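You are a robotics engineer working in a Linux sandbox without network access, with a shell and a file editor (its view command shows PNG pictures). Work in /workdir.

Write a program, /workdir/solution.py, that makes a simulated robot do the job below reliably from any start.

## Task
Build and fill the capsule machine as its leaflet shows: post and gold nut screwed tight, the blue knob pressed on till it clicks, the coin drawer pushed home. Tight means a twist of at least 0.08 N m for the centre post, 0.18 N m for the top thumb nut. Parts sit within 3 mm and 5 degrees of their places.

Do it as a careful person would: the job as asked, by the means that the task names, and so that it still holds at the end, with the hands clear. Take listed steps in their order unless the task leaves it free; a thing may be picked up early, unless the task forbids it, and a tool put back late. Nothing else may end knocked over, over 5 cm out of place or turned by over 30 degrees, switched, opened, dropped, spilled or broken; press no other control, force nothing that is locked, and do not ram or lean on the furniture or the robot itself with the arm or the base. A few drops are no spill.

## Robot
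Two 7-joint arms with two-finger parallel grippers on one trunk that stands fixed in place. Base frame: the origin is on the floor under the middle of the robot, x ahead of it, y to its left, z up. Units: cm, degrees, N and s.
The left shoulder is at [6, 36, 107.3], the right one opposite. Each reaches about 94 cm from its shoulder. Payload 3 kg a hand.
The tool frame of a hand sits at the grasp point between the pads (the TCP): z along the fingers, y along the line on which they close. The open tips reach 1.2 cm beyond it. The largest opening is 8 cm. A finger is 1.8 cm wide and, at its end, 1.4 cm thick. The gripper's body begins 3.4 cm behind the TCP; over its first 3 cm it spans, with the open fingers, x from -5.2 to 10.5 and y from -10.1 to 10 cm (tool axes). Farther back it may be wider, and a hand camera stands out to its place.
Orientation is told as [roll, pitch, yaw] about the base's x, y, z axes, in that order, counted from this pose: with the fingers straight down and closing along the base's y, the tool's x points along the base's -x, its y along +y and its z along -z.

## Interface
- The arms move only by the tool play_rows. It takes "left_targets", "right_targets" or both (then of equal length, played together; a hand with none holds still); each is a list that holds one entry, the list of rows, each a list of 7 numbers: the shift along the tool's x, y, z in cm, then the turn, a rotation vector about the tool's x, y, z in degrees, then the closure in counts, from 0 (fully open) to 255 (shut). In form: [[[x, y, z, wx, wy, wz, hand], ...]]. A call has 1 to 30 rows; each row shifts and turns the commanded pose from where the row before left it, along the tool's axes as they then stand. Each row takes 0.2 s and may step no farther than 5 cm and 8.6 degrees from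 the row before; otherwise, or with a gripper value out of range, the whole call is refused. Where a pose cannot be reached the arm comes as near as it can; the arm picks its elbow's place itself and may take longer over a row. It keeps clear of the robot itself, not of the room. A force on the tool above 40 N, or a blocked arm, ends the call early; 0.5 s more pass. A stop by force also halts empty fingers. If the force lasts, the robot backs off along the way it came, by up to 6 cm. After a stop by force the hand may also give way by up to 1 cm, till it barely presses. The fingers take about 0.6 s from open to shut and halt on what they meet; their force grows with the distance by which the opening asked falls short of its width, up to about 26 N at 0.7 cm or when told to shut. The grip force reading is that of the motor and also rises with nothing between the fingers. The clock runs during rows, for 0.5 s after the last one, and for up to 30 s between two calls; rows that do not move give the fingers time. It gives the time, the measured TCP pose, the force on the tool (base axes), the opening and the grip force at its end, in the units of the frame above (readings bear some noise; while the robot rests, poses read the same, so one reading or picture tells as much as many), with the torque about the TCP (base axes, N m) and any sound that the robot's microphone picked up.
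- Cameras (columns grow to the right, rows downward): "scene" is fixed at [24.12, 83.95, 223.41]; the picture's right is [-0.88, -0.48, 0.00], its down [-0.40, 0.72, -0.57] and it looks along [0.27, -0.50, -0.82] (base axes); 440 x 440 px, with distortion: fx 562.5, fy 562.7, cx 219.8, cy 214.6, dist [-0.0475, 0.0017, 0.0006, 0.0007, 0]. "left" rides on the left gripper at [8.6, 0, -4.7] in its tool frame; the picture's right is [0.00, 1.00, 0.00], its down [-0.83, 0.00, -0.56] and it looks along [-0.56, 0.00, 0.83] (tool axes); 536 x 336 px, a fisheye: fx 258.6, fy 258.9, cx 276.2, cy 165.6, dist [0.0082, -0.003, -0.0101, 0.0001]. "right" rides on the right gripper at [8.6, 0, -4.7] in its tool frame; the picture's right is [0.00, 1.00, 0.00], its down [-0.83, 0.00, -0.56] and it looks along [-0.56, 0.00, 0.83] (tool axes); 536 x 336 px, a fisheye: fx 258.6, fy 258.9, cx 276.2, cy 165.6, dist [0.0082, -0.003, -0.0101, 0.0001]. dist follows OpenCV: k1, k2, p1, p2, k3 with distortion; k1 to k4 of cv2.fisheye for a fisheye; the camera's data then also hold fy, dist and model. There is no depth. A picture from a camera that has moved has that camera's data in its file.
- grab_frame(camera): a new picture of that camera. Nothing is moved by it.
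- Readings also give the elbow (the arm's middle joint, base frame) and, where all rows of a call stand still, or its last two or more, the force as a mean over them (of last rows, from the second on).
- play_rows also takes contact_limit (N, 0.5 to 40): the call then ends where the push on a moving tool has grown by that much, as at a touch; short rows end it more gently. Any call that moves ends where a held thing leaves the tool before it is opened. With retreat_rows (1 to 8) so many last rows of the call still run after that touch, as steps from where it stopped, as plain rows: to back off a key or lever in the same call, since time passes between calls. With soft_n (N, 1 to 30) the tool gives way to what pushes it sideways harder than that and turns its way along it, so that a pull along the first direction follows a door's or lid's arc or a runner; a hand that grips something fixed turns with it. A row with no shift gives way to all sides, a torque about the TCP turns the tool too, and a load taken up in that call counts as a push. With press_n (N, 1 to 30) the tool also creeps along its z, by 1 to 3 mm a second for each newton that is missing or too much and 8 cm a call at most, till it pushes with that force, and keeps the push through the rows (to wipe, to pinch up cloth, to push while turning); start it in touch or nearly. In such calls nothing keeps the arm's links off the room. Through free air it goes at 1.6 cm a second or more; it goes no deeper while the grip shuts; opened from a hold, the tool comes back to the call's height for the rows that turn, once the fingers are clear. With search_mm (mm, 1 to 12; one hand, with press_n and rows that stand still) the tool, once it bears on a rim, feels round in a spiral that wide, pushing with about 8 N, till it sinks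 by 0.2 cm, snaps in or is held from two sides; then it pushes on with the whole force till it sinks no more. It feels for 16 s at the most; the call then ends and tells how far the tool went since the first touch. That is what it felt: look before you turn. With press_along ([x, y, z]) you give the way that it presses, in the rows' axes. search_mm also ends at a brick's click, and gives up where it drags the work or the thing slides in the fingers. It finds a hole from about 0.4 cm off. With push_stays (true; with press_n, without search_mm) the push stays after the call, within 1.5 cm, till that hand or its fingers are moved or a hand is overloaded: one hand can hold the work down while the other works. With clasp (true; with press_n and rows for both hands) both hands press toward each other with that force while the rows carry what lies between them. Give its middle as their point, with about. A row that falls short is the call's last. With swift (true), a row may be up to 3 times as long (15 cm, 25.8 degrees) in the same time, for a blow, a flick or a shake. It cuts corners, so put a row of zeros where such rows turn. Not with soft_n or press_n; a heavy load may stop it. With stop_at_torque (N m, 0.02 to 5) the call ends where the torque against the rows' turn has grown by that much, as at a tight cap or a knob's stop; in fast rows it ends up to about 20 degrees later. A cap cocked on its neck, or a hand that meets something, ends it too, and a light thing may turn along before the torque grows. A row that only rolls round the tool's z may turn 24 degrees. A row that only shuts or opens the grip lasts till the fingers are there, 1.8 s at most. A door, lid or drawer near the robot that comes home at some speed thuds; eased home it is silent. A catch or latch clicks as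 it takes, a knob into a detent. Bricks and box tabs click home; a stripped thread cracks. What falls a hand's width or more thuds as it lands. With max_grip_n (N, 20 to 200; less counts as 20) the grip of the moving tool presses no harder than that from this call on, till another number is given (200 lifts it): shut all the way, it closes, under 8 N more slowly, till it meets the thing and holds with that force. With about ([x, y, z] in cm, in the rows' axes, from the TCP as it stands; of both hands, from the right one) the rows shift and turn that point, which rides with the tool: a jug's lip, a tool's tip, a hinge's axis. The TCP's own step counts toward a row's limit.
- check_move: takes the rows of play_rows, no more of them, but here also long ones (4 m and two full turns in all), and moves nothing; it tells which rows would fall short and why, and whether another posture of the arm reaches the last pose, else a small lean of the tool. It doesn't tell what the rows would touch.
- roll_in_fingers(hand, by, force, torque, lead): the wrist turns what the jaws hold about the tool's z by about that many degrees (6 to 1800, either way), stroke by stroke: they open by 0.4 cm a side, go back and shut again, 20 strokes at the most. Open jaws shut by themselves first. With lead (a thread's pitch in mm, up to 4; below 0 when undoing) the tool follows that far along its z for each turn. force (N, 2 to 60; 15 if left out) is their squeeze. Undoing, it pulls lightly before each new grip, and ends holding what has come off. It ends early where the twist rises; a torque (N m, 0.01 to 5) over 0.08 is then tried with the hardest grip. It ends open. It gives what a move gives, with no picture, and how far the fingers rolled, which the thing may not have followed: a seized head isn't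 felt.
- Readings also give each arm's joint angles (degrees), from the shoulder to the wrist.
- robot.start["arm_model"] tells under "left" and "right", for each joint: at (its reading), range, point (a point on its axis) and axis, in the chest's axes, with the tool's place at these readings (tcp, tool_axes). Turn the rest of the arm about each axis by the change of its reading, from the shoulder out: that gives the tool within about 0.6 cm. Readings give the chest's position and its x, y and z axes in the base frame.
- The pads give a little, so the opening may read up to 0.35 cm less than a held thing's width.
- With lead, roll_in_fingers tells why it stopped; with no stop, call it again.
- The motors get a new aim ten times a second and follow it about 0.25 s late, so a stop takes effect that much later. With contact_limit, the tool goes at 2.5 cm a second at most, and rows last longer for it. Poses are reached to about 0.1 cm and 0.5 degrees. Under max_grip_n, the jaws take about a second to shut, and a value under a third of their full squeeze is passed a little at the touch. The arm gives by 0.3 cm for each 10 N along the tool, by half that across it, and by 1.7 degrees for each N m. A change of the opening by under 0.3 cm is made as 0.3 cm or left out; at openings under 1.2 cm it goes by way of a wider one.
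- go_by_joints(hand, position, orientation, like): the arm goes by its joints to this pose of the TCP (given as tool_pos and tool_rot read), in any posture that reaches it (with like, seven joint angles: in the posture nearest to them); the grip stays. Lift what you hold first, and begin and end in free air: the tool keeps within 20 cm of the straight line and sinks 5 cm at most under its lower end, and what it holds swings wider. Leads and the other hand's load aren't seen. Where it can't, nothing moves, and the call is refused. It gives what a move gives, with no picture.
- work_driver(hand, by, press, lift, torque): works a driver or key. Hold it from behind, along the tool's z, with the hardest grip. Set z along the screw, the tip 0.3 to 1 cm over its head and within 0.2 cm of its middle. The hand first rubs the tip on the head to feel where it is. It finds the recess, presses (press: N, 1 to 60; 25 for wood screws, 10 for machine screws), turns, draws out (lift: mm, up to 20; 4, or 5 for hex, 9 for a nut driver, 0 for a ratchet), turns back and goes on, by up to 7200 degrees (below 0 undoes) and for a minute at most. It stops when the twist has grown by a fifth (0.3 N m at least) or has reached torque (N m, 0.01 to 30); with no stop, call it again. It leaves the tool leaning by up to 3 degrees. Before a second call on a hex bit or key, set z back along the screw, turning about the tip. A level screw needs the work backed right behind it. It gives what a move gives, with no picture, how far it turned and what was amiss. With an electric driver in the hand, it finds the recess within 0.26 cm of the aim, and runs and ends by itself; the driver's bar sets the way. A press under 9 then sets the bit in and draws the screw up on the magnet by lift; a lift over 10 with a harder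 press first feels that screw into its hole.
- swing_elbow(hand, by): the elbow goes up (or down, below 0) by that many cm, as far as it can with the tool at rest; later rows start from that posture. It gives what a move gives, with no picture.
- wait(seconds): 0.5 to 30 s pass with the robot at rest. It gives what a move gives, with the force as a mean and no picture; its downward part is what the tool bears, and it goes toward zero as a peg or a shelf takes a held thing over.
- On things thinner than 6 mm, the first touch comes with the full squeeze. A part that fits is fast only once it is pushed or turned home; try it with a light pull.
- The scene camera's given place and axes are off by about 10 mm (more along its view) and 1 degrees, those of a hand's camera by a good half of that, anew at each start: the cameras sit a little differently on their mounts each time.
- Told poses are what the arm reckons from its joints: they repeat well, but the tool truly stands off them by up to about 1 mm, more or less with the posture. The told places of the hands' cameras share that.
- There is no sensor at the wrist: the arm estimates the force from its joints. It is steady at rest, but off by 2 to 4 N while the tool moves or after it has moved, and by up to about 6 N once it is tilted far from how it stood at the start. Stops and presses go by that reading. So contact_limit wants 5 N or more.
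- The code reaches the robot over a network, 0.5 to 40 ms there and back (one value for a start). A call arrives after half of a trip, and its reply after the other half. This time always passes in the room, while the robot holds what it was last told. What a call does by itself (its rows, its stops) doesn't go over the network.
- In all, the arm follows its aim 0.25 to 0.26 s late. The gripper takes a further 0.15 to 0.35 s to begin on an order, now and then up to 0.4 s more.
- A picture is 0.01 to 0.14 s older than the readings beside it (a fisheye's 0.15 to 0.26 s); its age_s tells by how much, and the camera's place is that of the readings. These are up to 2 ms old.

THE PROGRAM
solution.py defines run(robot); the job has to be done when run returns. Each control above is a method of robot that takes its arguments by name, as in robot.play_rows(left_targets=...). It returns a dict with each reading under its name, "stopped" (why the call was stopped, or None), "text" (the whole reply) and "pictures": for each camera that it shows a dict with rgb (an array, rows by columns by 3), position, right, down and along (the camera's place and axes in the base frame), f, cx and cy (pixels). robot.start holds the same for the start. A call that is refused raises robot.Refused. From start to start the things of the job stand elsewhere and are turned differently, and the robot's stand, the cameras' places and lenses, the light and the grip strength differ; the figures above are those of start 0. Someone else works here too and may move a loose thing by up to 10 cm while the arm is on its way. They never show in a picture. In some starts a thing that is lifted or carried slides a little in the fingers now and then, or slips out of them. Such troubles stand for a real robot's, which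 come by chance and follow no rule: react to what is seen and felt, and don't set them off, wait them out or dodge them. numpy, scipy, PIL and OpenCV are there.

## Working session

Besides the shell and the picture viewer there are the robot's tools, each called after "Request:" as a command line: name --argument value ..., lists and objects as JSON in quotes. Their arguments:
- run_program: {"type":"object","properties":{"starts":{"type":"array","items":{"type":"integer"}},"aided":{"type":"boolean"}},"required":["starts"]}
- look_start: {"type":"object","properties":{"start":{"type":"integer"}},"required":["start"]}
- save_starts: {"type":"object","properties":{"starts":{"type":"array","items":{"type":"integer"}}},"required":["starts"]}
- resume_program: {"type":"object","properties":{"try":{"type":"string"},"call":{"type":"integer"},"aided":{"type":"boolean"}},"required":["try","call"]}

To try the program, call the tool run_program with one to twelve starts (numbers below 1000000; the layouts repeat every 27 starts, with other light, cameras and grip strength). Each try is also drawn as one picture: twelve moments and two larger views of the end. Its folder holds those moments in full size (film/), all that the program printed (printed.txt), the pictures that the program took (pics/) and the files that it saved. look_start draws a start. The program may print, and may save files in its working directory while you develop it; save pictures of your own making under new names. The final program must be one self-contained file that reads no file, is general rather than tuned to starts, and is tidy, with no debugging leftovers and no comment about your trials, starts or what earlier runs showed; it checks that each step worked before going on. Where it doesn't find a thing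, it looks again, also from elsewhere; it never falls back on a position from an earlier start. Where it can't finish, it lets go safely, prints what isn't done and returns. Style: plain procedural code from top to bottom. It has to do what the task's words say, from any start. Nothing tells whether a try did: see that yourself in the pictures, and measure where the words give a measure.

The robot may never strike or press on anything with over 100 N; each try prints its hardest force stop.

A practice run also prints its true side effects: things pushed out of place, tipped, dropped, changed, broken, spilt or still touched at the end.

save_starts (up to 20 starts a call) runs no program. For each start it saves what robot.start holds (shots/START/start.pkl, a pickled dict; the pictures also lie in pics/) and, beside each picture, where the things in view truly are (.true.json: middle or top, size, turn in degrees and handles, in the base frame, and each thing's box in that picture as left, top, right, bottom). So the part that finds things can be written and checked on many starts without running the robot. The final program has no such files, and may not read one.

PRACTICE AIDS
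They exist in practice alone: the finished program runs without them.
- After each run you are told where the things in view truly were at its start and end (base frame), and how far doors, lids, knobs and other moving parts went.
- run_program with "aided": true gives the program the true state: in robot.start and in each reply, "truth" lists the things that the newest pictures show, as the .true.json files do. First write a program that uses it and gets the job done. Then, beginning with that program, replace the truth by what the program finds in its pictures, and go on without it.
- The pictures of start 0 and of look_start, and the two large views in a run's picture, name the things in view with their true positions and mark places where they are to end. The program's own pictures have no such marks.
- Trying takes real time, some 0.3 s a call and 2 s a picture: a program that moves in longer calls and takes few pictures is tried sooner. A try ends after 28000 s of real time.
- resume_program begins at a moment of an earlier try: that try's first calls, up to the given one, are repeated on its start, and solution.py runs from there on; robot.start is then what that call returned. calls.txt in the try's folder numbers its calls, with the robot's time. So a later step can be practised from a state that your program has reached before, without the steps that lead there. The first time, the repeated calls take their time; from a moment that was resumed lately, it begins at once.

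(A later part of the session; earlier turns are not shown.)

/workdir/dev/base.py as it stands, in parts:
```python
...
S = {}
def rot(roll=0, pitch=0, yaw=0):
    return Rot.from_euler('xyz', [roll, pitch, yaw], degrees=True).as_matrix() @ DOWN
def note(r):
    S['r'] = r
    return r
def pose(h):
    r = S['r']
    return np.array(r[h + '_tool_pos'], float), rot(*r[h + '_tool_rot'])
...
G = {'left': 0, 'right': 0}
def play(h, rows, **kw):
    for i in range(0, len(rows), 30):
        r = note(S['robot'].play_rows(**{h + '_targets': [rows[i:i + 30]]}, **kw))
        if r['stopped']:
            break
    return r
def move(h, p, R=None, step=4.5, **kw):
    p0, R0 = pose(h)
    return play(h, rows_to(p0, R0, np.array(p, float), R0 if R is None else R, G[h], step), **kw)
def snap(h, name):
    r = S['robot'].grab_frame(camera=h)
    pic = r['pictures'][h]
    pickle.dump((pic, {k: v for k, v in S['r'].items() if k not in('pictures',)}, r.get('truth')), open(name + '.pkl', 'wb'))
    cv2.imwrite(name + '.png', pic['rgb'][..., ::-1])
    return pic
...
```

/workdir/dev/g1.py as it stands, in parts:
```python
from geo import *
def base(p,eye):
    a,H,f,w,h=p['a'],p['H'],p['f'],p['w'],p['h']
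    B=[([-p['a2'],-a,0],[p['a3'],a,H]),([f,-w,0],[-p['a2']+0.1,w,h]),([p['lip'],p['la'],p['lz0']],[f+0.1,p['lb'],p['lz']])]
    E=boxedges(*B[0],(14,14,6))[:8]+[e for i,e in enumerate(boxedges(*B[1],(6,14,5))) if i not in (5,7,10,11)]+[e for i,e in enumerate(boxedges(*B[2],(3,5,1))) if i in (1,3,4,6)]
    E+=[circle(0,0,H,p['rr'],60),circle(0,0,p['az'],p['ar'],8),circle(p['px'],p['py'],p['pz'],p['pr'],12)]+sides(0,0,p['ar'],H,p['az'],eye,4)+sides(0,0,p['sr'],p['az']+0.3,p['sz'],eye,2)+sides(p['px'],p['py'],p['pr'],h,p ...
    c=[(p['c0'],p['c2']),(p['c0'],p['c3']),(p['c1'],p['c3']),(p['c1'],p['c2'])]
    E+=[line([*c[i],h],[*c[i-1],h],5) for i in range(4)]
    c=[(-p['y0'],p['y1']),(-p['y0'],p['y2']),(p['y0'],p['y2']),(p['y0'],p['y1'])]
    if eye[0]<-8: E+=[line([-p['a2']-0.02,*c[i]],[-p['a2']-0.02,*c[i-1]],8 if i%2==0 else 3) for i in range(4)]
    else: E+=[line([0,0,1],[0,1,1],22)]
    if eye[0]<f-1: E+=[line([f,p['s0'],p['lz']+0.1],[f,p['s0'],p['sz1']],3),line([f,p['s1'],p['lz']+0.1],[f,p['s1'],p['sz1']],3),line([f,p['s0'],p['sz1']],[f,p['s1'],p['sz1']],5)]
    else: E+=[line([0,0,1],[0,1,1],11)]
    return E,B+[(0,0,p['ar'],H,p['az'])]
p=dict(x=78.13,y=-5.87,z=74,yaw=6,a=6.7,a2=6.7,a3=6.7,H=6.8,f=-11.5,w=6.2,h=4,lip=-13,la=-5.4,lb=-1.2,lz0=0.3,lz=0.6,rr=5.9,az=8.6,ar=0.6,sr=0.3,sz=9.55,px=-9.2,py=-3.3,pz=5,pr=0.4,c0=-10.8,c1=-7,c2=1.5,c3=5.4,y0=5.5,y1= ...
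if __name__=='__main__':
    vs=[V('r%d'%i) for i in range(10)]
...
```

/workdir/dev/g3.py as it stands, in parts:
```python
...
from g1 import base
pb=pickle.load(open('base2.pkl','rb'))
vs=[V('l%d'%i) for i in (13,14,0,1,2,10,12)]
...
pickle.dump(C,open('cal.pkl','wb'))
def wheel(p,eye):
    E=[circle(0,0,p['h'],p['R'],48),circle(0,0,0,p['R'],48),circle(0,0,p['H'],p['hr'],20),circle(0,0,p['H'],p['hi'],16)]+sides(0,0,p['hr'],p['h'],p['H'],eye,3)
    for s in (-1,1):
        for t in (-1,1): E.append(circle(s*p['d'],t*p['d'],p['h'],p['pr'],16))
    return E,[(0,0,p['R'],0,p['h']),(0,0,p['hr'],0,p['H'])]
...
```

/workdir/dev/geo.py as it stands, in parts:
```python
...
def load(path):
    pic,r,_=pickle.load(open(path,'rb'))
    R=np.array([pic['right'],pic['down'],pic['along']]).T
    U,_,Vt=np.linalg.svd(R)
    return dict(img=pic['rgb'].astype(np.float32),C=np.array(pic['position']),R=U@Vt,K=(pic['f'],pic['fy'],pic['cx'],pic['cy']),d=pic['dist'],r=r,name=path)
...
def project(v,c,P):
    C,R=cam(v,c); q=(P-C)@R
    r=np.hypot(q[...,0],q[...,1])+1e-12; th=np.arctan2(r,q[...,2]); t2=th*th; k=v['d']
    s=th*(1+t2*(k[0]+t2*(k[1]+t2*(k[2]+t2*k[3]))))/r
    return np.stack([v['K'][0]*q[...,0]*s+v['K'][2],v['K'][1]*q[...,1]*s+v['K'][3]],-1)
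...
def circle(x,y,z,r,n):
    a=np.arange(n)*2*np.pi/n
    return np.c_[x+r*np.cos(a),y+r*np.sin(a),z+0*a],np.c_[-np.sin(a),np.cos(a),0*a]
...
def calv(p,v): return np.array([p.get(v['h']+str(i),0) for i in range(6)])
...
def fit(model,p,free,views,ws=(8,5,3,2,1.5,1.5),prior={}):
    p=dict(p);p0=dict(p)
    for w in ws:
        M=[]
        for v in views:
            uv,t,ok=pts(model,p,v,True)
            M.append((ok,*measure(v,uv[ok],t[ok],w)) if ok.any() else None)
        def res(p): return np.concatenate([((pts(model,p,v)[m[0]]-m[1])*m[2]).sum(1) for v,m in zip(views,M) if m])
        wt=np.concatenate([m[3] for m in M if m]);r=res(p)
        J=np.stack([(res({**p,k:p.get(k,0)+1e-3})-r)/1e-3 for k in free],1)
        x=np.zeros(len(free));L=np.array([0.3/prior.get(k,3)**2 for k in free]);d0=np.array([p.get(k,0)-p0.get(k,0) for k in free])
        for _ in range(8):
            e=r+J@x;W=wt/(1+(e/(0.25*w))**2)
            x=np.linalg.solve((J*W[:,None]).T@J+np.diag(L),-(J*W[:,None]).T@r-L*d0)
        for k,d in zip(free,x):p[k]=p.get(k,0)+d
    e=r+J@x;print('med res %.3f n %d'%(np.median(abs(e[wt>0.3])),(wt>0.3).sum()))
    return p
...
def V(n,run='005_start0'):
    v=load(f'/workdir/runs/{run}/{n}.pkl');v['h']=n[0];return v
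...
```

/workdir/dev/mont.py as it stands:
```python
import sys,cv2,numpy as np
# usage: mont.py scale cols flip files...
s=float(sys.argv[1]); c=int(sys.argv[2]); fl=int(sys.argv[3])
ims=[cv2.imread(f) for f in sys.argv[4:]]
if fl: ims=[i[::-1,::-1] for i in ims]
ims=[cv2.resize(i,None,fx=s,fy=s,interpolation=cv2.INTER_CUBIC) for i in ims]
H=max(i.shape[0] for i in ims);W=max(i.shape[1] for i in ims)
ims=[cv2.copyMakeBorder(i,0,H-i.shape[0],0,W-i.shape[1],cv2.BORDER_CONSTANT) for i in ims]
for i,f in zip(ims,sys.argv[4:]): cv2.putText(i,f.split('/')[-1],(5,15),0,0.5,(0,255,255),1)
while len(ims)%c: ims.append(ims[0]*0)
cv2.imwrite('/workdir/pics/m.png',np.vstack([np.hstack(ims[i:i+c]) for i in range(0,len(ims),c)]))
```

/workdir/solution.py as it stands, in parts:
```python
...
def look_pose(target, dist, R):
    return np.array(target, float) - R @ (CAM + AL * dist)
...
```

View /workdir/pics/m.png

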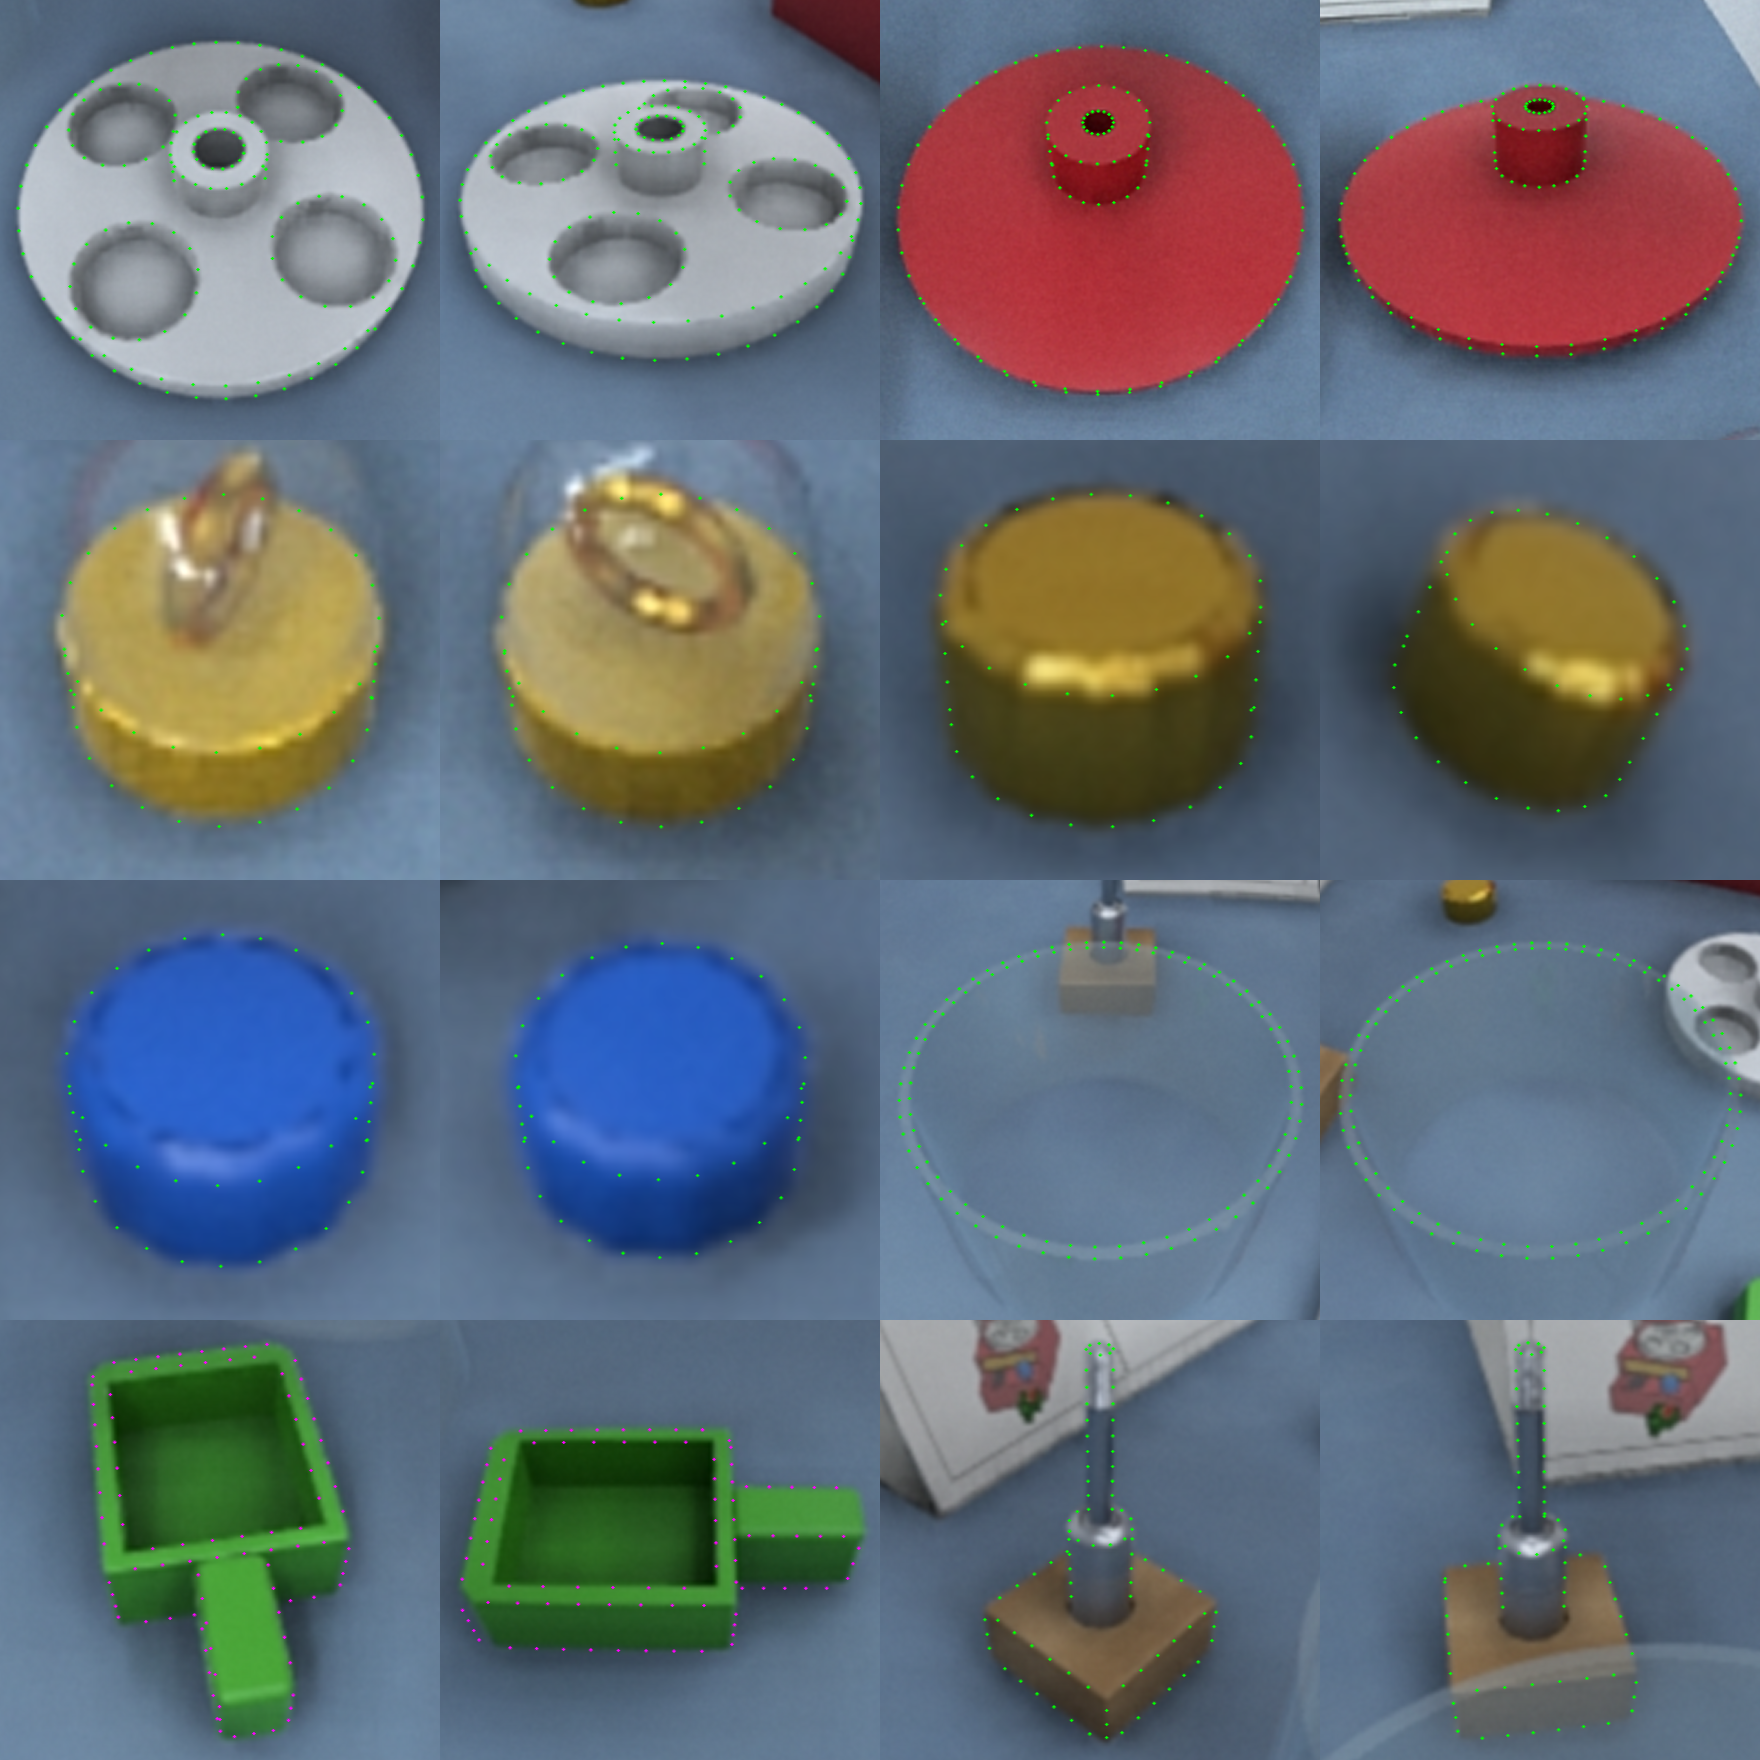

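```bash
cd /workdir/dev; python3 - <<'EOF'
import re,pickle
g=open('geo.py').read()
g=g[:g.index('def V(')].replace("pic,r,_=pickle.load(open(path,'rb'))","pic=path;r=None;path=''").replace("print('med res %.3f n %d'%(np.median(abs(e[wt>0.3])),(wt>0.3).sum()))","pass")
b=open('g1.py').read(); b=b[b.index('def base'):b.index('p=dict(')]
c=open('g3.py').read(); c=c[c.index('def wheel'):c.index('if __name__')]
pb={k:round(float(v),3) for k,v in pickle.load(open('base2.pkl','rb')).items()}
cal={k:round(float(v),3) for k,v in pickle.load(open('cal.pkl','rb')).items()}
open('exp_lib.py','w').write(open('base.py').read()+g+b+c+f'PB={pb}\nCAL={cal}\nPB.update(CAL)\n'+'''
LOG=open('log.txt','w')
def log(*a): print(*a,file=LOG,flush=True)
def show(r,h,tag=''):
    extra=[l for l in r['text'].split('\\n') if not l.startswith(('left','right','chest','t:'))]
    log(tag,'t',r['t'],r[h+'_tool_pos'],r[h+'_tool_rot'],'F',r[h+'_ft_force'],'M',r[h+'_moment'],'w',r[h+'_width'],r[h+'_grip_force'],extra or '')
    return r
def grip(h,w,n=1,**kw):
    G[h]=int(round(255*(1-w/8)))
    return play(h,[[0,0,0,0,0,0,G[h]]]*n,**kw)
def go(h,p,R=None,**kw):
    r=move(h,p,R,**kw)
    if not r['stopped'] and np.linalg.norm(pose(h)[0]-p)>0.06: r=move(h,p,R,**kw)
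    return r
def T(*names):
    r=S['robot'].grab_frame(camera='scene')
    log('TRUTH',[(t['name'],t['centre'],t['yaw'],t['tilt']) for t in r['truth'] if any(n in t['name'] for n in names)])
def view(h,name):
    note(S['robot'].wait(seconds=0.5))
    v=load(snap(h,name));v['h']=h[0];return v
def findbase(h,x,y,yaw,name):
    p=fit(base,{**PB,'x':x,'y':y,'yaw':yaw,'z':74.1 if h=='right' else 74.02},['x','y','yaw'],[view(h,name)],ws=(10,6,4,2,1.5))
    log('base',h,round(p['x'],2),round(p['y'],2),round(p['yaw'],2))
    return np.array([p['x'],p['y'],74.0]),p['yaw']
def Rz(a): return Rot.from_euler('z',a,degrees=True).as_matrix()
def up(h,z): 
    p=pose(h)[0];return move(h,[p[0],p[1],z])
''')
EOF
cat > e1.py <<'EOF'
def run(robot):
    S['robot'] = robot; note(robot.start)
    h='right'
    move(h,[78.06,-5.94,92],rot(0,0,6));grip(h,3.3);go(h,[78.06,-5.94,81.7]);show(grip(h,0),h,'grip')
    move(h,[78.06,-5.94,82.5],step=0.5);go(h,[72,-3,82.5],rot(),step=1);go(h,[72,-3,81.7],step=0.3);grip(h,8);up(h,95)
    move(h,[55,-35,100])
    h='left'
    move(h,[68,-1,92],rot(0,0,-10))
    B,yaw=findbase(h,72,-3,0,'b0')
    move(h,[71.7,10.9,92],rot(0,0,10));grip(h,4.5);go(h,[71.7,10.9,76.6]);show(grip(h,0),h,'wheel');snap(h,'w0')
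    up(h,88);snap(h,'w1');go(h,B+[0,0,12.6],rot(0,0,yaw));snap(h,'w2');show(S['r'],h,'over')
    show(move(h,B+[0,0,8.3],step=0.3,contact_limit=7),h,'down');snap(h,'w3');T('wheel','base')
    if pose(h)[0][2]>B[2]+8.9:
        show(play(h,[[0,0,0,0,0,0,255]]*3,press_n=8,search_mm=4),h,'search');T('wheel','base')
    grip(h,4.5);up(h,95);snap(h,'w4');move(h,[55,35,100],rot())
    h='right'
    move(h,[68,-5,92],rot(0,0,10));grip(h,8)
    B,yaw=findbase(h,B[0],B[1],yaw,'b1')
    for i,(c,s,a) in enumerate([((70.4,-18.9),(1,1),45),((64.6,-19.3),(1,-1),-45),((59.6,-16.2),(-1,1),-45),((72,-26.1),(-1,-1),45)]):
        move(h,[*c,90],rot(0,0,0));grip(h,4.4);go(h,[*c,76.4]);show(grip(h,0),h,'cap');snap(h,'c%da'%i)
        up(h,88);t=B+Rz(yaw)@[2.4*s[0],2.4*s[1],0];go(h,t+[0,0,12],rot(0,0,yaw+a))
        go(h,t+[0,0,10]);snap(h,'c%db'%i)
        show(move(h,t+[0,0,8.3],step=0.3,contact_limit=6),h,'down');grip(h,3.8);up(h,90);T('capsule')
    move(h,[68,-5,90],rot(0,0,10));grip(h,8);snap(h,'end')
    move(h,[55,-35,100],rot())
EOF
cat exp_lib.py e1.py > ../solution.py
```

```text
(no output)
```

Request:
run_program --starts '[0]' --aided true

```text
start 0: the program ran to its end; ended at 110 s after 103 calls; force stops 3, the hardest at 40 N; side effects: none; picture: runs/006_start0/film.png
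truly, at the start (base frame, cm): capsule machine base middle [75.0, -6.2, 78.8], turned -84.0 degrees; capsule wheel middle [71.7, 11.0, 75.2], turned -80.0 degrees; ring capsule middle [70.4, -18.9, 75.7], turned 118.0 degrees; ring capsule middle [72.0, -26.1, 75.7], turned -157.0 degrees; ring capsule middle [59.6, -16.2, 75.7], turned 82.0 degrees; ring capsule middle [64.6, -19.3, 75.7], turned 154.0 degrees; hopper tube middle [78.6, 23.7, 77.6], turned -91.0 degrees; hopper lid middle [82.6, -22.2, 75.9], turned -96.0 degrees; coin drawer middle [66.7, 26.6, 74.9], turned -80.0 degrees; centre post middle [90.3, 23.6, 78.9], turned -92.0 degrees; top thumb nut middle [88.9, 8.4, 74.9], turned -67.0 degrees; turn knob middle [78.5, 36.0, 74.9], turned -74.0 degrees; tall wire hoop middle [79.0, 42.6, 80.3], turned 0.0 degrees; low wire hoop middle [79.0, 46.1, 78.5], turned 0.0 degrees; tall wire hoop middle [79.0, 50.2, 80.3], turned 0.0 degrees
truly, at the end (base frame, cm): capsule machine base middle [69.0, -3.0, 78.8], turned -90.0 degrees; capsule wheel middle [72.2, -3.0, 81.2], turned -91.0 degrees; ring capsule middle [74.6, -0.6, 82.1], turned 161.0 degrees; ring capsule middle [69.7, -5.3, 82.1], turned -112.0 degrees; ring capsule middle [69.8, -0.6, 82.1], turned 37.0 degrees; ring capsule middle [74.5, -5.4, 82.1], turned 109.0 degrees; hopper tube middle [78.6, 23.7, 77.6], turned -91.0 degrees; hopper lid middle [82.6, -22.2, 75.9], turned -96.0 degrees; coin drawer middle [66.7, 26.6, 74.9], turned -80.0 degrees; centre post middle [90.3, 23.6, 78.9], turned -92.0 degrees; top thumb nut middle [88.9, 8.4, 74.9], turned -67.0 degrees; turn knob middle [78.5, 36.0, 74.9], turned -74.0 degrees; tall wire hoop middle [79.0, 42.6, 80.3], turned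 0.0 degrees; low wire hoop middle [79.0, 46.1, 78.5], turned 0.0 degrees; tall wire hoop middle [79.0, 50.2, 80.3], turned 0.0 degrees; hoop block middle [79.0, 48.0, 75.0], turned -90.0 degrees
```

```bash
cd /workdir; cd $(ls -d runs/* | tail -1); cut -c1-420 log.txt; tail -1 calls.txt; python3 ../../dev/mont.py 1 3 1 w0.png w2.png w4.png c0a.png c3b.png end.png
```

```text
grip t 6.9 [78.05, -5.95, 81.72] [0.1, -0.2, 6.0] F [0.7, 0.9, -4.7] M [-0.07, 0.31, -0.01] w 1.19 25.6 
base left 72.17 -3.13 -0.28
wheel t 26.2 [71.99, 10.89, 77.16] [-0.7, -0.2, 9.5] F [0.6, 0.6, 0.3] M [-0.09, 0.03, 0.03] w 2.2 26.5 ['stops so far: 1, the hardest at 40 N']
over t 29.4 [72.13, -3.16, 86.58] [0.2, -0.1, -0.4] F [1.1, 1.8, -1.4] M [-0.11, 0.08, 0.12] w 2.2 26.1 ['stops so far: 1, the hardest at 40 N']
down t 31.1 [72.12, -3.16, 85.7] [0.2, 0.0, -0.4] F [-0.4, 1.4, 0.8] M [-0.06, -0.03, 0.07] w 2.2 26.1 ['stops so far: 1, the hardest at 40 N', "stopped in row 6 (left hand): the force on the tool changed by as much as was asked; the commanded pose now lies on the row's line, as far along as the tool got"]
TRUTH [('capsule machine base', [69.0, -3.0, 78.8], -90.0, 0), ('capsule wheel', [71.8, -3.1, 83.8], -90.0, 1)]
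search t 36.6 [72.37, -3.06, 83.14] [-0.4, 0.3, -0.4] F [-0.2, 0.8, 1.4] M [-0.1, 0.04, 0.1] w 2.2 25.9 ['the left tool went since the first touch: [0.22, 0.12, -2.56]', 'stops so far: 1, the hardest at 40 N', 'stopped in row 3 (left hand): it sank and bears again, or is held from two sides; the commanded pose is now the measured one']
TRUTH [('capsule machine base', [69.0, -3.0, 78.8], -90.0, 0), ('capsule wheel', [72.1, -3.1, 81.3], -90.0, 0)]
base right 72.09 -3.08 -0.43
cap t 50.9 [70.49, -18.83, 77.27] [0.2, -0.1, 0.3] F [1.6, 2.0, -1.9] M [-0.25, 0.18, -0.06] w 2.58 25.5 ['stops so far: 2, the hardest at 40 N']
down t 57.8 [74.5, -0.65, 83.58] [0.1, -0.1, 44.4] F [3.3, 2.5, -1.1] M [0.1, 0.07, -0.01] w 2.58 26.0 ['stops so far: 2, the hardest at 40 N', "stopped in row 3 (right hand): the force on the tool changed by as much as was asked; the commanded pose now lies on the row's line, as far along as the tool got"]
TRUTH [('capsule machine base', [69.0, -3.0, 78.8], -90.0, 0), ('capsule wheel', [72.1, -3.1, 81.2], -90.0, 0), ('ring capsule', [74.5, -0.6, 82.1], 162.0, 0), ('ring capsule', [72.0, -26.1, 75.7], -157.0, 0), ('ring capsule', [59.6, -16.2, 75.7], 82.0, 0), ('ring capsule', [64.6, -19.3, 75.7], 154.0, 0)]
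cap t 66.3 [64.71, -19.3, 76.94] [0.0, 0.2, 0.0] F [2.4, -0.4, -2.0] M [0.01, 0.28, 0.01] w 2.64 25.9 ['stops so far: 3, the hardest at 40 N']
down t 72.6 [74.48, -5.52, 83.32] [0.2, -0.3, -45.6] F [1.0, -1.2, 0.9] M [0.2, 0.09, 0.01] w 2.64 25.9 ['stops so far: 3, the hardest at 40 N', "stopped in row 4 (right hand): the force on the tool changed by as much as was asked; the commanded pose now lies on the row's line, as far along as the tool got"]
TRUTH [('capsule machine base', [69.0, -3.0, 78.8], -90.0, 0), ('capsule wheel', [72.1, -3.0, 81.2], -91.0, 0), ('ring capsule', [74.5, -0.6, 82.1], 160.0, 0), ('ring capsule', [72.0, -26.1, 75.7], -157.0, 0), ('ring capsule', [59.6, -16.2, 75.7], 82.0, 0), ('ring capsule', [74.4, -5.4, 82.1], 109.0, 0), ('capsule machine leaflet', [108.6, 2.2, 87.3], -88.0, 0)]
cap t 81.2 [59.62, -16.26, 76.43] [0.1, 0.0, 0.0] F [-1.2, 1.0, -1.1] M [-0.13, -0.04, 0.0] w 2.64 25.8 ['stops so far: 3, the hardest at 40 N']
down t 87.3 [69.75, -0.61, 82.83] [0.2, 0.3, -45.3] F [0.3, -0.6, 0.3] M [0.13, 0.04, 0.15] w 2.64 26.1 ['stops so far: 3, the hardest at 40 N', "stopped in row 6 (right hand): the force on the tool changed by as much as was asked; the commanded pose now lies on the row's line, as far along as the tool got"]
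TRUTH [('capsule machine base', [69.0, -3.0, 78.8], -90.0, 0), ('capsule wheel', [72.1, -3.0, 81.2], -91.0, 0), ('ring capsule', [74.5, -0.7, 82.1], 161.0, 0), ('ring capsule', [72.0, -26.1, 75.7], -157.0, 0), ('ring capsule', [69.7, -0.6, 82.1], 37.0, 0), ('ring capsule', [74.4, -5.5, 82.1], 109.0, 0)]
cap t 95.6 [71.93, -26.09, 76.29] [-0.2, -0.1, -0.2] F [1.0, -0.4, -0.5] M [-0.01, 0.14, 0.06] w 2.64 25.8 ['stops so far: 3, the hardest at 40 N']
down t 102.5 [69.69, -5.42, 82.68] [0.0, -0.4, 44.9] F [0.6, -0.1, -0.2] M [0.08, 0.12, -0.05] w 2.64 25.7 ['stops so far: 3, the hardest at 40 N', "stopped in row 6 (right hand): the force on the tool changed by as much as was asked; the commanded pose now lies on the row's line, as far along as the tool got"]
TRUTH [('capsule machine base', [69.0, -3.0, 78.8], -90.0, 0), ('capsule wheel', [72.2, -3.0, 81.2], -91.0, 0), ('ring capsule', [74.6, -0.6, 82.1], 161.0, 0), ('ring capsule', [69.7, -5.3, 82.1], -112.0, 0), ('ring capsule', [69.8, -0.6, 82.1], 37.0, 0), ('ring capsule', [74.5, -5.4, 82.1], 109.0, 0)]
103 109.9 s play_rows
```

View /workdir/pics/m.png

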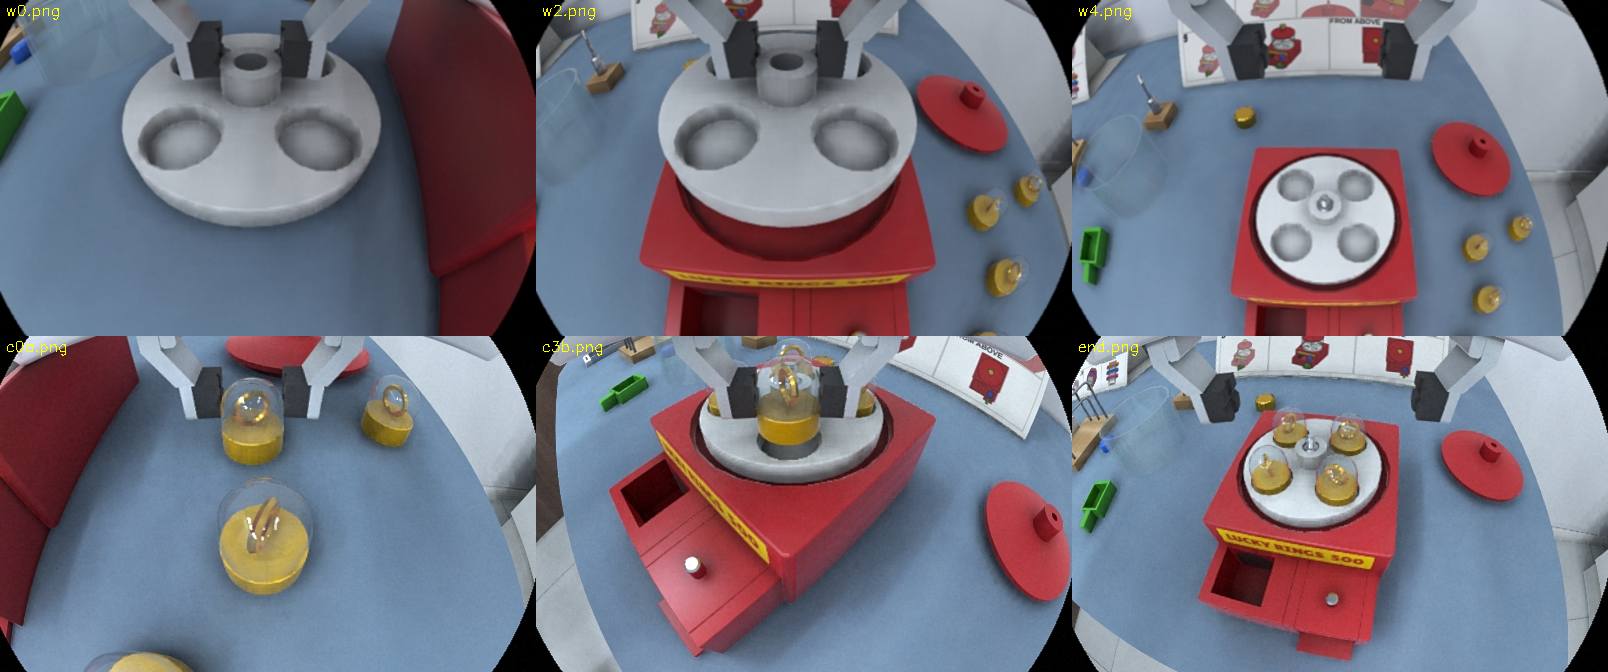

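```bash
cd /workdir/dev; cat > e1.py <<'EOF'
def run(robot):
    S['robot'] = robot; note(robot.start)
    move('right',[55,-8,112],rot(0,0,0))
    R=rot(0,0,-90)@Rot.from_euler('y',56,degrees=True).as_matrix()
    log(R@AL)
    R=Rz(-90)@rot(0,-56,0)
    log(R@AL)
    show(move('left',look_pose([55,-8,117],32,R),R),'left')
    for i,a in enumerate((0,45,90,135,180)):
        show(go('right',[55,-8,112],rot(0,0,a)),'right'); view('left','h%d'%i)
    show(go('right',[55,-8,112],rot(0,0,90)),'right');show(go('right',[55,-8,112],rot(0,0,0)),'right')
    grip('right',3);view('left','h5')
EOF
cat exp_lib.py e1.py > ../solution.py
```

```text
(no output)
```

Request:
run_program --starts '[0]' --aided true

```text
start 0: the program ran to its end; ended at 28 s after 26 calls; force stops 0; side effects: none; picture: runs/007_start0/film.png
truly, at the start (base frame, cm): capsule machine base middle [75.0, -6.2, 78.8], turned -84.0 degrees; capsule wheel middle [71.7, 11.0, 75.2], turned -80.0 degrees; ring capsule middle [70.4, -18.9, 75.7], turned 118.0 degrees; ring capsule middle [72.0, -26.1, 75.7], turned -157.0 degrees; ring capsule middle [59.6, -16.2, 75.7], turned 82.0 degrees; ring capsule middle [64.6, -19.3, 75.7], turned 154.0 degrees; hopper tube middle [78.6, 23.7, 77.6], turned -91.0 degrees; hopper lid middle [82.6, -22.2, 75.9], turned -96.0 degrees; coin drawer middle [66.7, 26.6, 74.9], turned -80.0 degrees; centre post middle [90.3, 23.6, 78.9], turned -92.0 degrees; top thumb nut middle [88.9, 8.4, 74.9], turned -67.0 degrees; turn knob middle [78.5, 36.0, 74.9], turned -74.0 degrees; tall wire hoop middle [79.0, 42.6, 80.3], turned 0.0 degrees; low wire hoop middle [79.0, 46.1, 78.5], turned 0.0 degrees; tall wire hoop middle [79.0, 50.2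, 80.3], turned 0.0 degrees
truly, at the end (base frame, cm): capsule machine base middle [75.0, -6.2, 78.8], turned -84.0 degrees; capsule wheel middle [71.7, 11.0, 75.2], turned -80.0 degrees; ring capsule middle [70.4, -18.9, 75.7], turned 118.0 degrees; ring capsule middle [72.0, -26.1, 75.7], turned -157.0 degrees; ring capsule middle [59.6, -16.2, 75.7], turned 82.0 degrees; ring capsule middle [64.6, -19.3, 75.7], turned 154.0 degrees; hopper tube middle [78.6, 23.7, 77.6], turned -91.0 degrees; hopper lid middle [82.6, -22.2, 75.9], turned -96.0 degrees; coin drawer middle [66.7, 26.6, 74.9], turned -80.0 degrees; centre post middle [90.3, 23.6, 78.9], turned -92.0 degrees; top thumb nut middle [88.9, 8.4, 74.9], turned -67.0 degrees; turn knob middle [78.5, 36.0, 74.9], turned -74.0 degrees
```

```bash
cd /workdir; cd $(ls -d runs/* | tail -1); cut -c1-200 log.txt; cat > ../../dev/hv.py <<'EOF'
import sys; sys.path.insert(0,'/workdir/dev')
from geo import *
C=pickle.load(open('/workdir/dev/cal.pkl','rb'))
ims=[]
for i in (0,2):
    v=load(f'h{i}.pkl');v['h']='l';r=v['r']
    p=np.array(r['right_tool_pos'])
    s=30
    X,Z=np.meshgrid(np.arange(-14*s,14*s)/s,np.arange(24*s,-3*s,-1)/s)
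    P=np.stack([p[0]-X,p[1]+0*X,p[2]+Z],-1)
    uv=project(v,calv(C,v),P).astype(np.float32)
    im=cv2.remap(v['img'],uv[...,0],uv[...,1],cv2.INTER_CUBIC).clip(0,255).astype(np.uint8)[...,::-1].copy()
    for x in range(-14,14,2):
        for z in range(-2,24,2):
            cv2.circle(im,((x+14)*s,(24-z)*s),2,(0,0,255) if x==0 or z==0 else (0,255,0),-1)
    ims.append(im)
cv2.imwrite('/workdir/pics/m.png',np.hstack(ims))
EOF
python3 ../../dev/hv.py
```

```text
[-8.22211289e-17  3.70291045e-01 -9.28865169e-01]
[ 2.22031783e-16 -9.99942255e-01  4.63113792e-03]
 t 4.7 [54.92, 15.32, 121.33] [0.2, -56.1, -90.3] F [-1.7, 2.0, -0.7] M [-0.22, 0.01, 0.24] w 8.0 0.0 
 t 5.4 [54.99, -8.0, 111.99] [0.0, 0.0, 0.0] F [1.8, 0.6, -0.5] M [-0.12, 0.22, 0.0] w 8.0 0.1 
 t 8.2 [54.98, -7.98, 112.0] [0.1, 0.1, 45.2] F [1.9, 1.5, -2.3] M [-0.26, 0.23, -0.03] w 8.0 0.0 
 t 11.6 [55.03, -8.03, 112.01] [-0.3, -0.2, 89.8] F [3.0, 3.0, -1.5] M [-0.25, 0.35, -0.12] w 8.0 0.1 
 t 15.0 [55.04, -8.01, 112.04] [0.2, 0.0, 134.8] F [-0.3, 1.5, -2.6] M [-0.14, -0.01, -0.08] w 8.0 0.0 
 t 17.7 [54.98, -7.98, 112.02] [0.0, 0.2, -179.8] F [-0.3, 2.9, -0.6] M [-0.27, 0.08, -0.08] w 8.0 0.1 
 t 22.4 [55.0, -8.04, 111.99] [0.2, -0.3, 90.4] F [2.1, 3.4, -1.5] M [-0.31, 0.27, 0.06] w 8.0 0.0 
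 t 25.9 [55.05, -7.9, 112.05] [-0.1, -0.2, 0.1] F [1.9, 0.7, -0.8] M [-0.04, 0.22, -0.16] w 8.0 0.1 
```

View /workdir/pics/m.png

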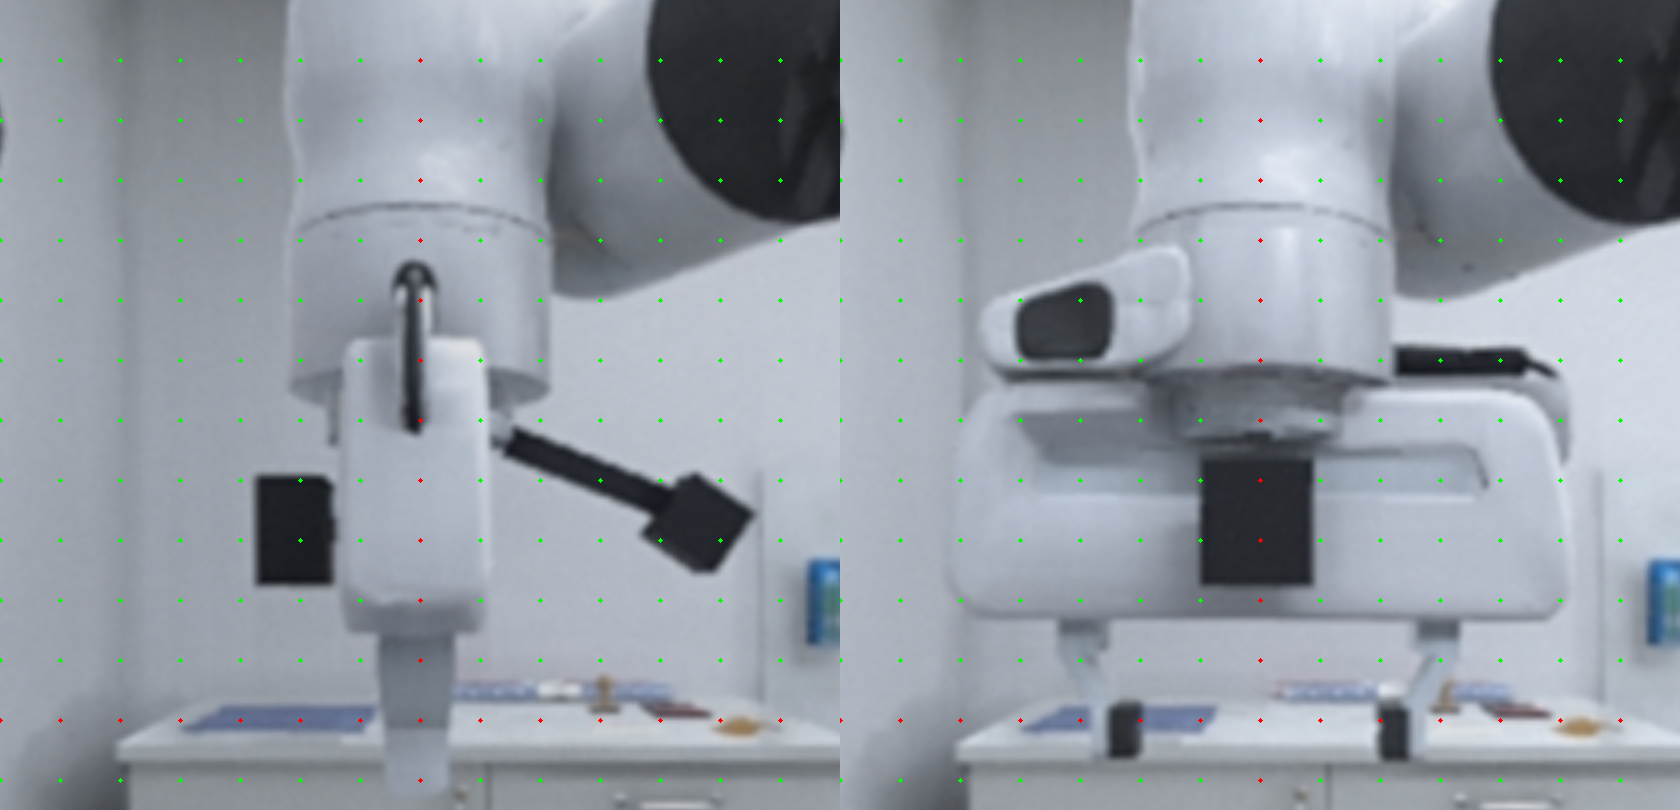

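```bash
cd /workdir/dev; cat > e1.py <<'EOF'
def run(robot):
    S['robot'] = robot; note(robot.start)
    h='left'
    move(h,[68,-1,94],rot(0,0,-10));grip(h,8)
    B,yaw=findbase(h,72.1,-3,0,'b0')
    R=Rz(-8)@rot(0,-18,0)
    move(h,[86,24,94],R);grip(h,3);show(go(h,[90.35,23.54,88]),h);show(go(h,[90.35,23.54,82.6],step=0.5,contact_limit=8),h)
    snap(h,'p0');show(grip(h,0),h,'post');snap(h,'p1');T('post')
    show(move(h,[90.35,23.54,86],step=0.5),h);move(h,[86,20,95]);show(go(h,B+[0,0,9.55+8.1+0.5],Rz(-25)@rot(0,-18,0)),h,'over');view(h,'p2');T('post','base')
    R=Rz(80)@rot(0,-30,0)
    show(move('right',look_pose(B+[0,0,11],22,R),R),'right');view('right','s0')
    show(move(h,B+[0,0,8.55+8.1-0.2],step=0.2,contact_limit=6),h,'down');snap(h,'p3');T('post');view('right','s1')
    d=(pose(h)[1].T@[0,0,-1]).tolist()
    show(play(h,[[0,0,0,0,0,0,255]]*3,press_n=6,search_mm=3,press_along=d),h,'search');T('post');view('right','s2')
    grip(h,2.5);view('right','s3');T('post')
    up(h,97);view('right','s4');T('post')
EOF
cat exp_lib.py e1.py > ../solution.py
```

```text
(no output)
```

Request:
resume_program --try "006_start0" --call 103 --aided true

```text
start 0: the program ran to its end; ended at 161 s after 40 calls; force stops 3, the hardest at 40 N; side effects: none; picture: runs/008_start0/film.png
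truly, at the start (base frame, cm): capsule machine base middle [75.0, -6.2, 78.8], turned -84.0 degrees; capsule wheel middle [71.7, 11.0, 75.2], turned -80.0 degrees; ring capsule middle [70.4, -18.9, 75.7], turned 118.0 degrees; ring capsule middle [72.0, -26.1, 75.7], turned -157.0 degrees; ring capsule middle [59.6, -16.2, 75.7], turned 82.0 degrees; ring capsule middle [64.6, -19.3, 75.7], turned 154.0 degrees; hopper tube middle [78.6, 23.7, 77.6], turned -91.0 degrees; hopper lid middle [82.6, -22.2, 75.9], turned -96.0 degrees; coin drawer middle [66.7, 26.6, 74.9], turned -80.0 degrees; centre post middle [90.3, 23.6, 78.9], turned -92.0 degrees; top thumb nut middle [88.9, 8.4, 74.9], turned -67.0 degrees; turn knob middle [78.5, 36.0, 74.9], turned -74.0 degrees; tall wire hoop middle [79.0, 42.6, 80.3], turned 0.0 degrees; low wire hoop middle [79.0, 46.1, 78.5], turned 0.0 degrees; tall wire hoop middle [79.0, 50.2, 80.3], turned 0.0 degrees
truly, at the end (base frame, cm): capsule machine base middle [69.0, -3.0, 78.8], turned -90.0 degrees; capsule wheel middle [72.1, -3.0, 81.2], turned -91.0 degrees; ring capsule middle [74.5, -0.6, 82.1], turned 161.0 degrees; ring capsule middle [69.7, -5.3, 82.1], turned -112.0 degrees; ring capsule middle [69.8, -0.6, 82.1], turned 37.0 degrees; ring capsule middle [74.4, -5.4, 82.1], turned 109.0 degrees; hopper tube middle [78.6, 23.7, 77.6], turned -91.0 degrees; hopper lid middle [82.6, -22.2, 75.9], turned -96.0 degrees; coin drawer middle [66.7, 26.6, 74.9], turned -80.0 degrees; centre post middle [72.1, -3.0, 87.3], turned -90.0 degrees; top thumb nut middle [88.9, 8.4, 74.9], turned -67.0 degrees; turn knob middle [78.5, 36.0, 74.9], turned -74.0 degrees; post holder middle [90.3, 23.5, 75.0], turned -91.0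 degrees; capsule machine leaflet middle [108.6, 2.2, 87.3], turned -88.0 degrees
```

```bash
cd /workdir; cd $(ls -d runs/* | tail -1); sed 's/stops so far[^N]*N//; s/; the commanded pose.*//' log.txt | cut -c1-300; tail -1 calls.txt; python3 ../../dev/mont.py 1 3 1 p1.png p2.png s0.png s1.png s2.png s4.png
```

```text
base left 72.24 -3.13 -0.33
 t 119.9 [90.34, 23.58, 88.0] [-0.2, -17.6, -8.1] F [0.3, 0.5, 1.7] M [-0.09, 0.12, 0.05] w 2.96 0.1 ['']
 t 123.3 [90.31, 23.49, 82.5] [-0.2, -17.7, -8.1] F [-1.6, 0.8, 1.8] M [0.01, -0.04, 0.08] w 2.96 0.1 ['']
post t 124.4 [90.32, 23.49, 82.51] [-0.2, -17.7, -8.1] F [-1.4, 0.5, 2.0] M [0.06, -0.01, 0.09] w 0.55 26.4 ['']
TRUTH [('centre post', [90.2, 23.5, 78.9], -91.0, 0), ('post holder', [90.3, 23.5, 75.0], -91.0, 0)]
 t 126.3 [90.36, 23.66, 85.94] [-0.2, -17.7, -8.1] F [-0.7, 1.1, -0.5] M [0.05, -0.14, -0.02] w 0.55 25.5 ['']
over t 130.2 [72.2, -3.24, 92.11] [0.0, -18.2, -24.9] F [-0.5, 0.4, -0.8] M [0.04, -0.12, 0.1] w 0.55 26.3 ['']
TRUTH [('capsule machine base', [69.0, -3.0, 78.8], -90.0, 0), ('centre post', [72.2, -3.2, 88.5], -108.0, 0), ('post holder', [90.3, 23.5, 75.0], -91.0, 0)]
 t 133.9 [70.54, -13.06, 94.84] [-0.6, -29.9, 80.4] F [3.8, -1.5, -1.1] M [0.07, 0.41, 0.06] w 7.97 0.2 ['']
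down t 137.2 [72.22, -3.09, 90.91] [-0.3, -18.2, -24.8] F [0.2, 3.0, -0.3] M [-0.41, 0.04, 0.08] w 0.55 25.6 ['', "stopped in row 9 (left hand): the force on the tool changed by as much as was asked
TRUTH [('centre post', [72.1, -3.0, 87.3], -108.0, 0), ('post holder', [90.3, 23.5, 75.0], -91.0, 0)]
search t 155.3 [72.09, -2.96, 90.81] [-0.3, -18.3, -23.9] F [0.8, 1.6, 7.6] M [-0.32, -0.06, -0.12] w 0.55 26.4 ['the left tool went since the first touch: [-0.11, 0.14, -0.09]', '']
TRUTH [('centre post', [72.0, -2.9, 87.3], -89.0, 2), ('post holder', [90.3, 23.5, 75.0], -91.0, 0)]
TRUTH [('centre post', [72.1, -3.0, 87.3], -90.0, 0), ('post holder', [90.3, 23.5, 75.0], -91.0, 0)]
TRUTH [('centre post', [72.1, -3.0, 87.3], -90.0, 0), ('post holder', [90.3, 23.5, 75.0], -91.0, 0)]
143 160.9 s grab_frame
```

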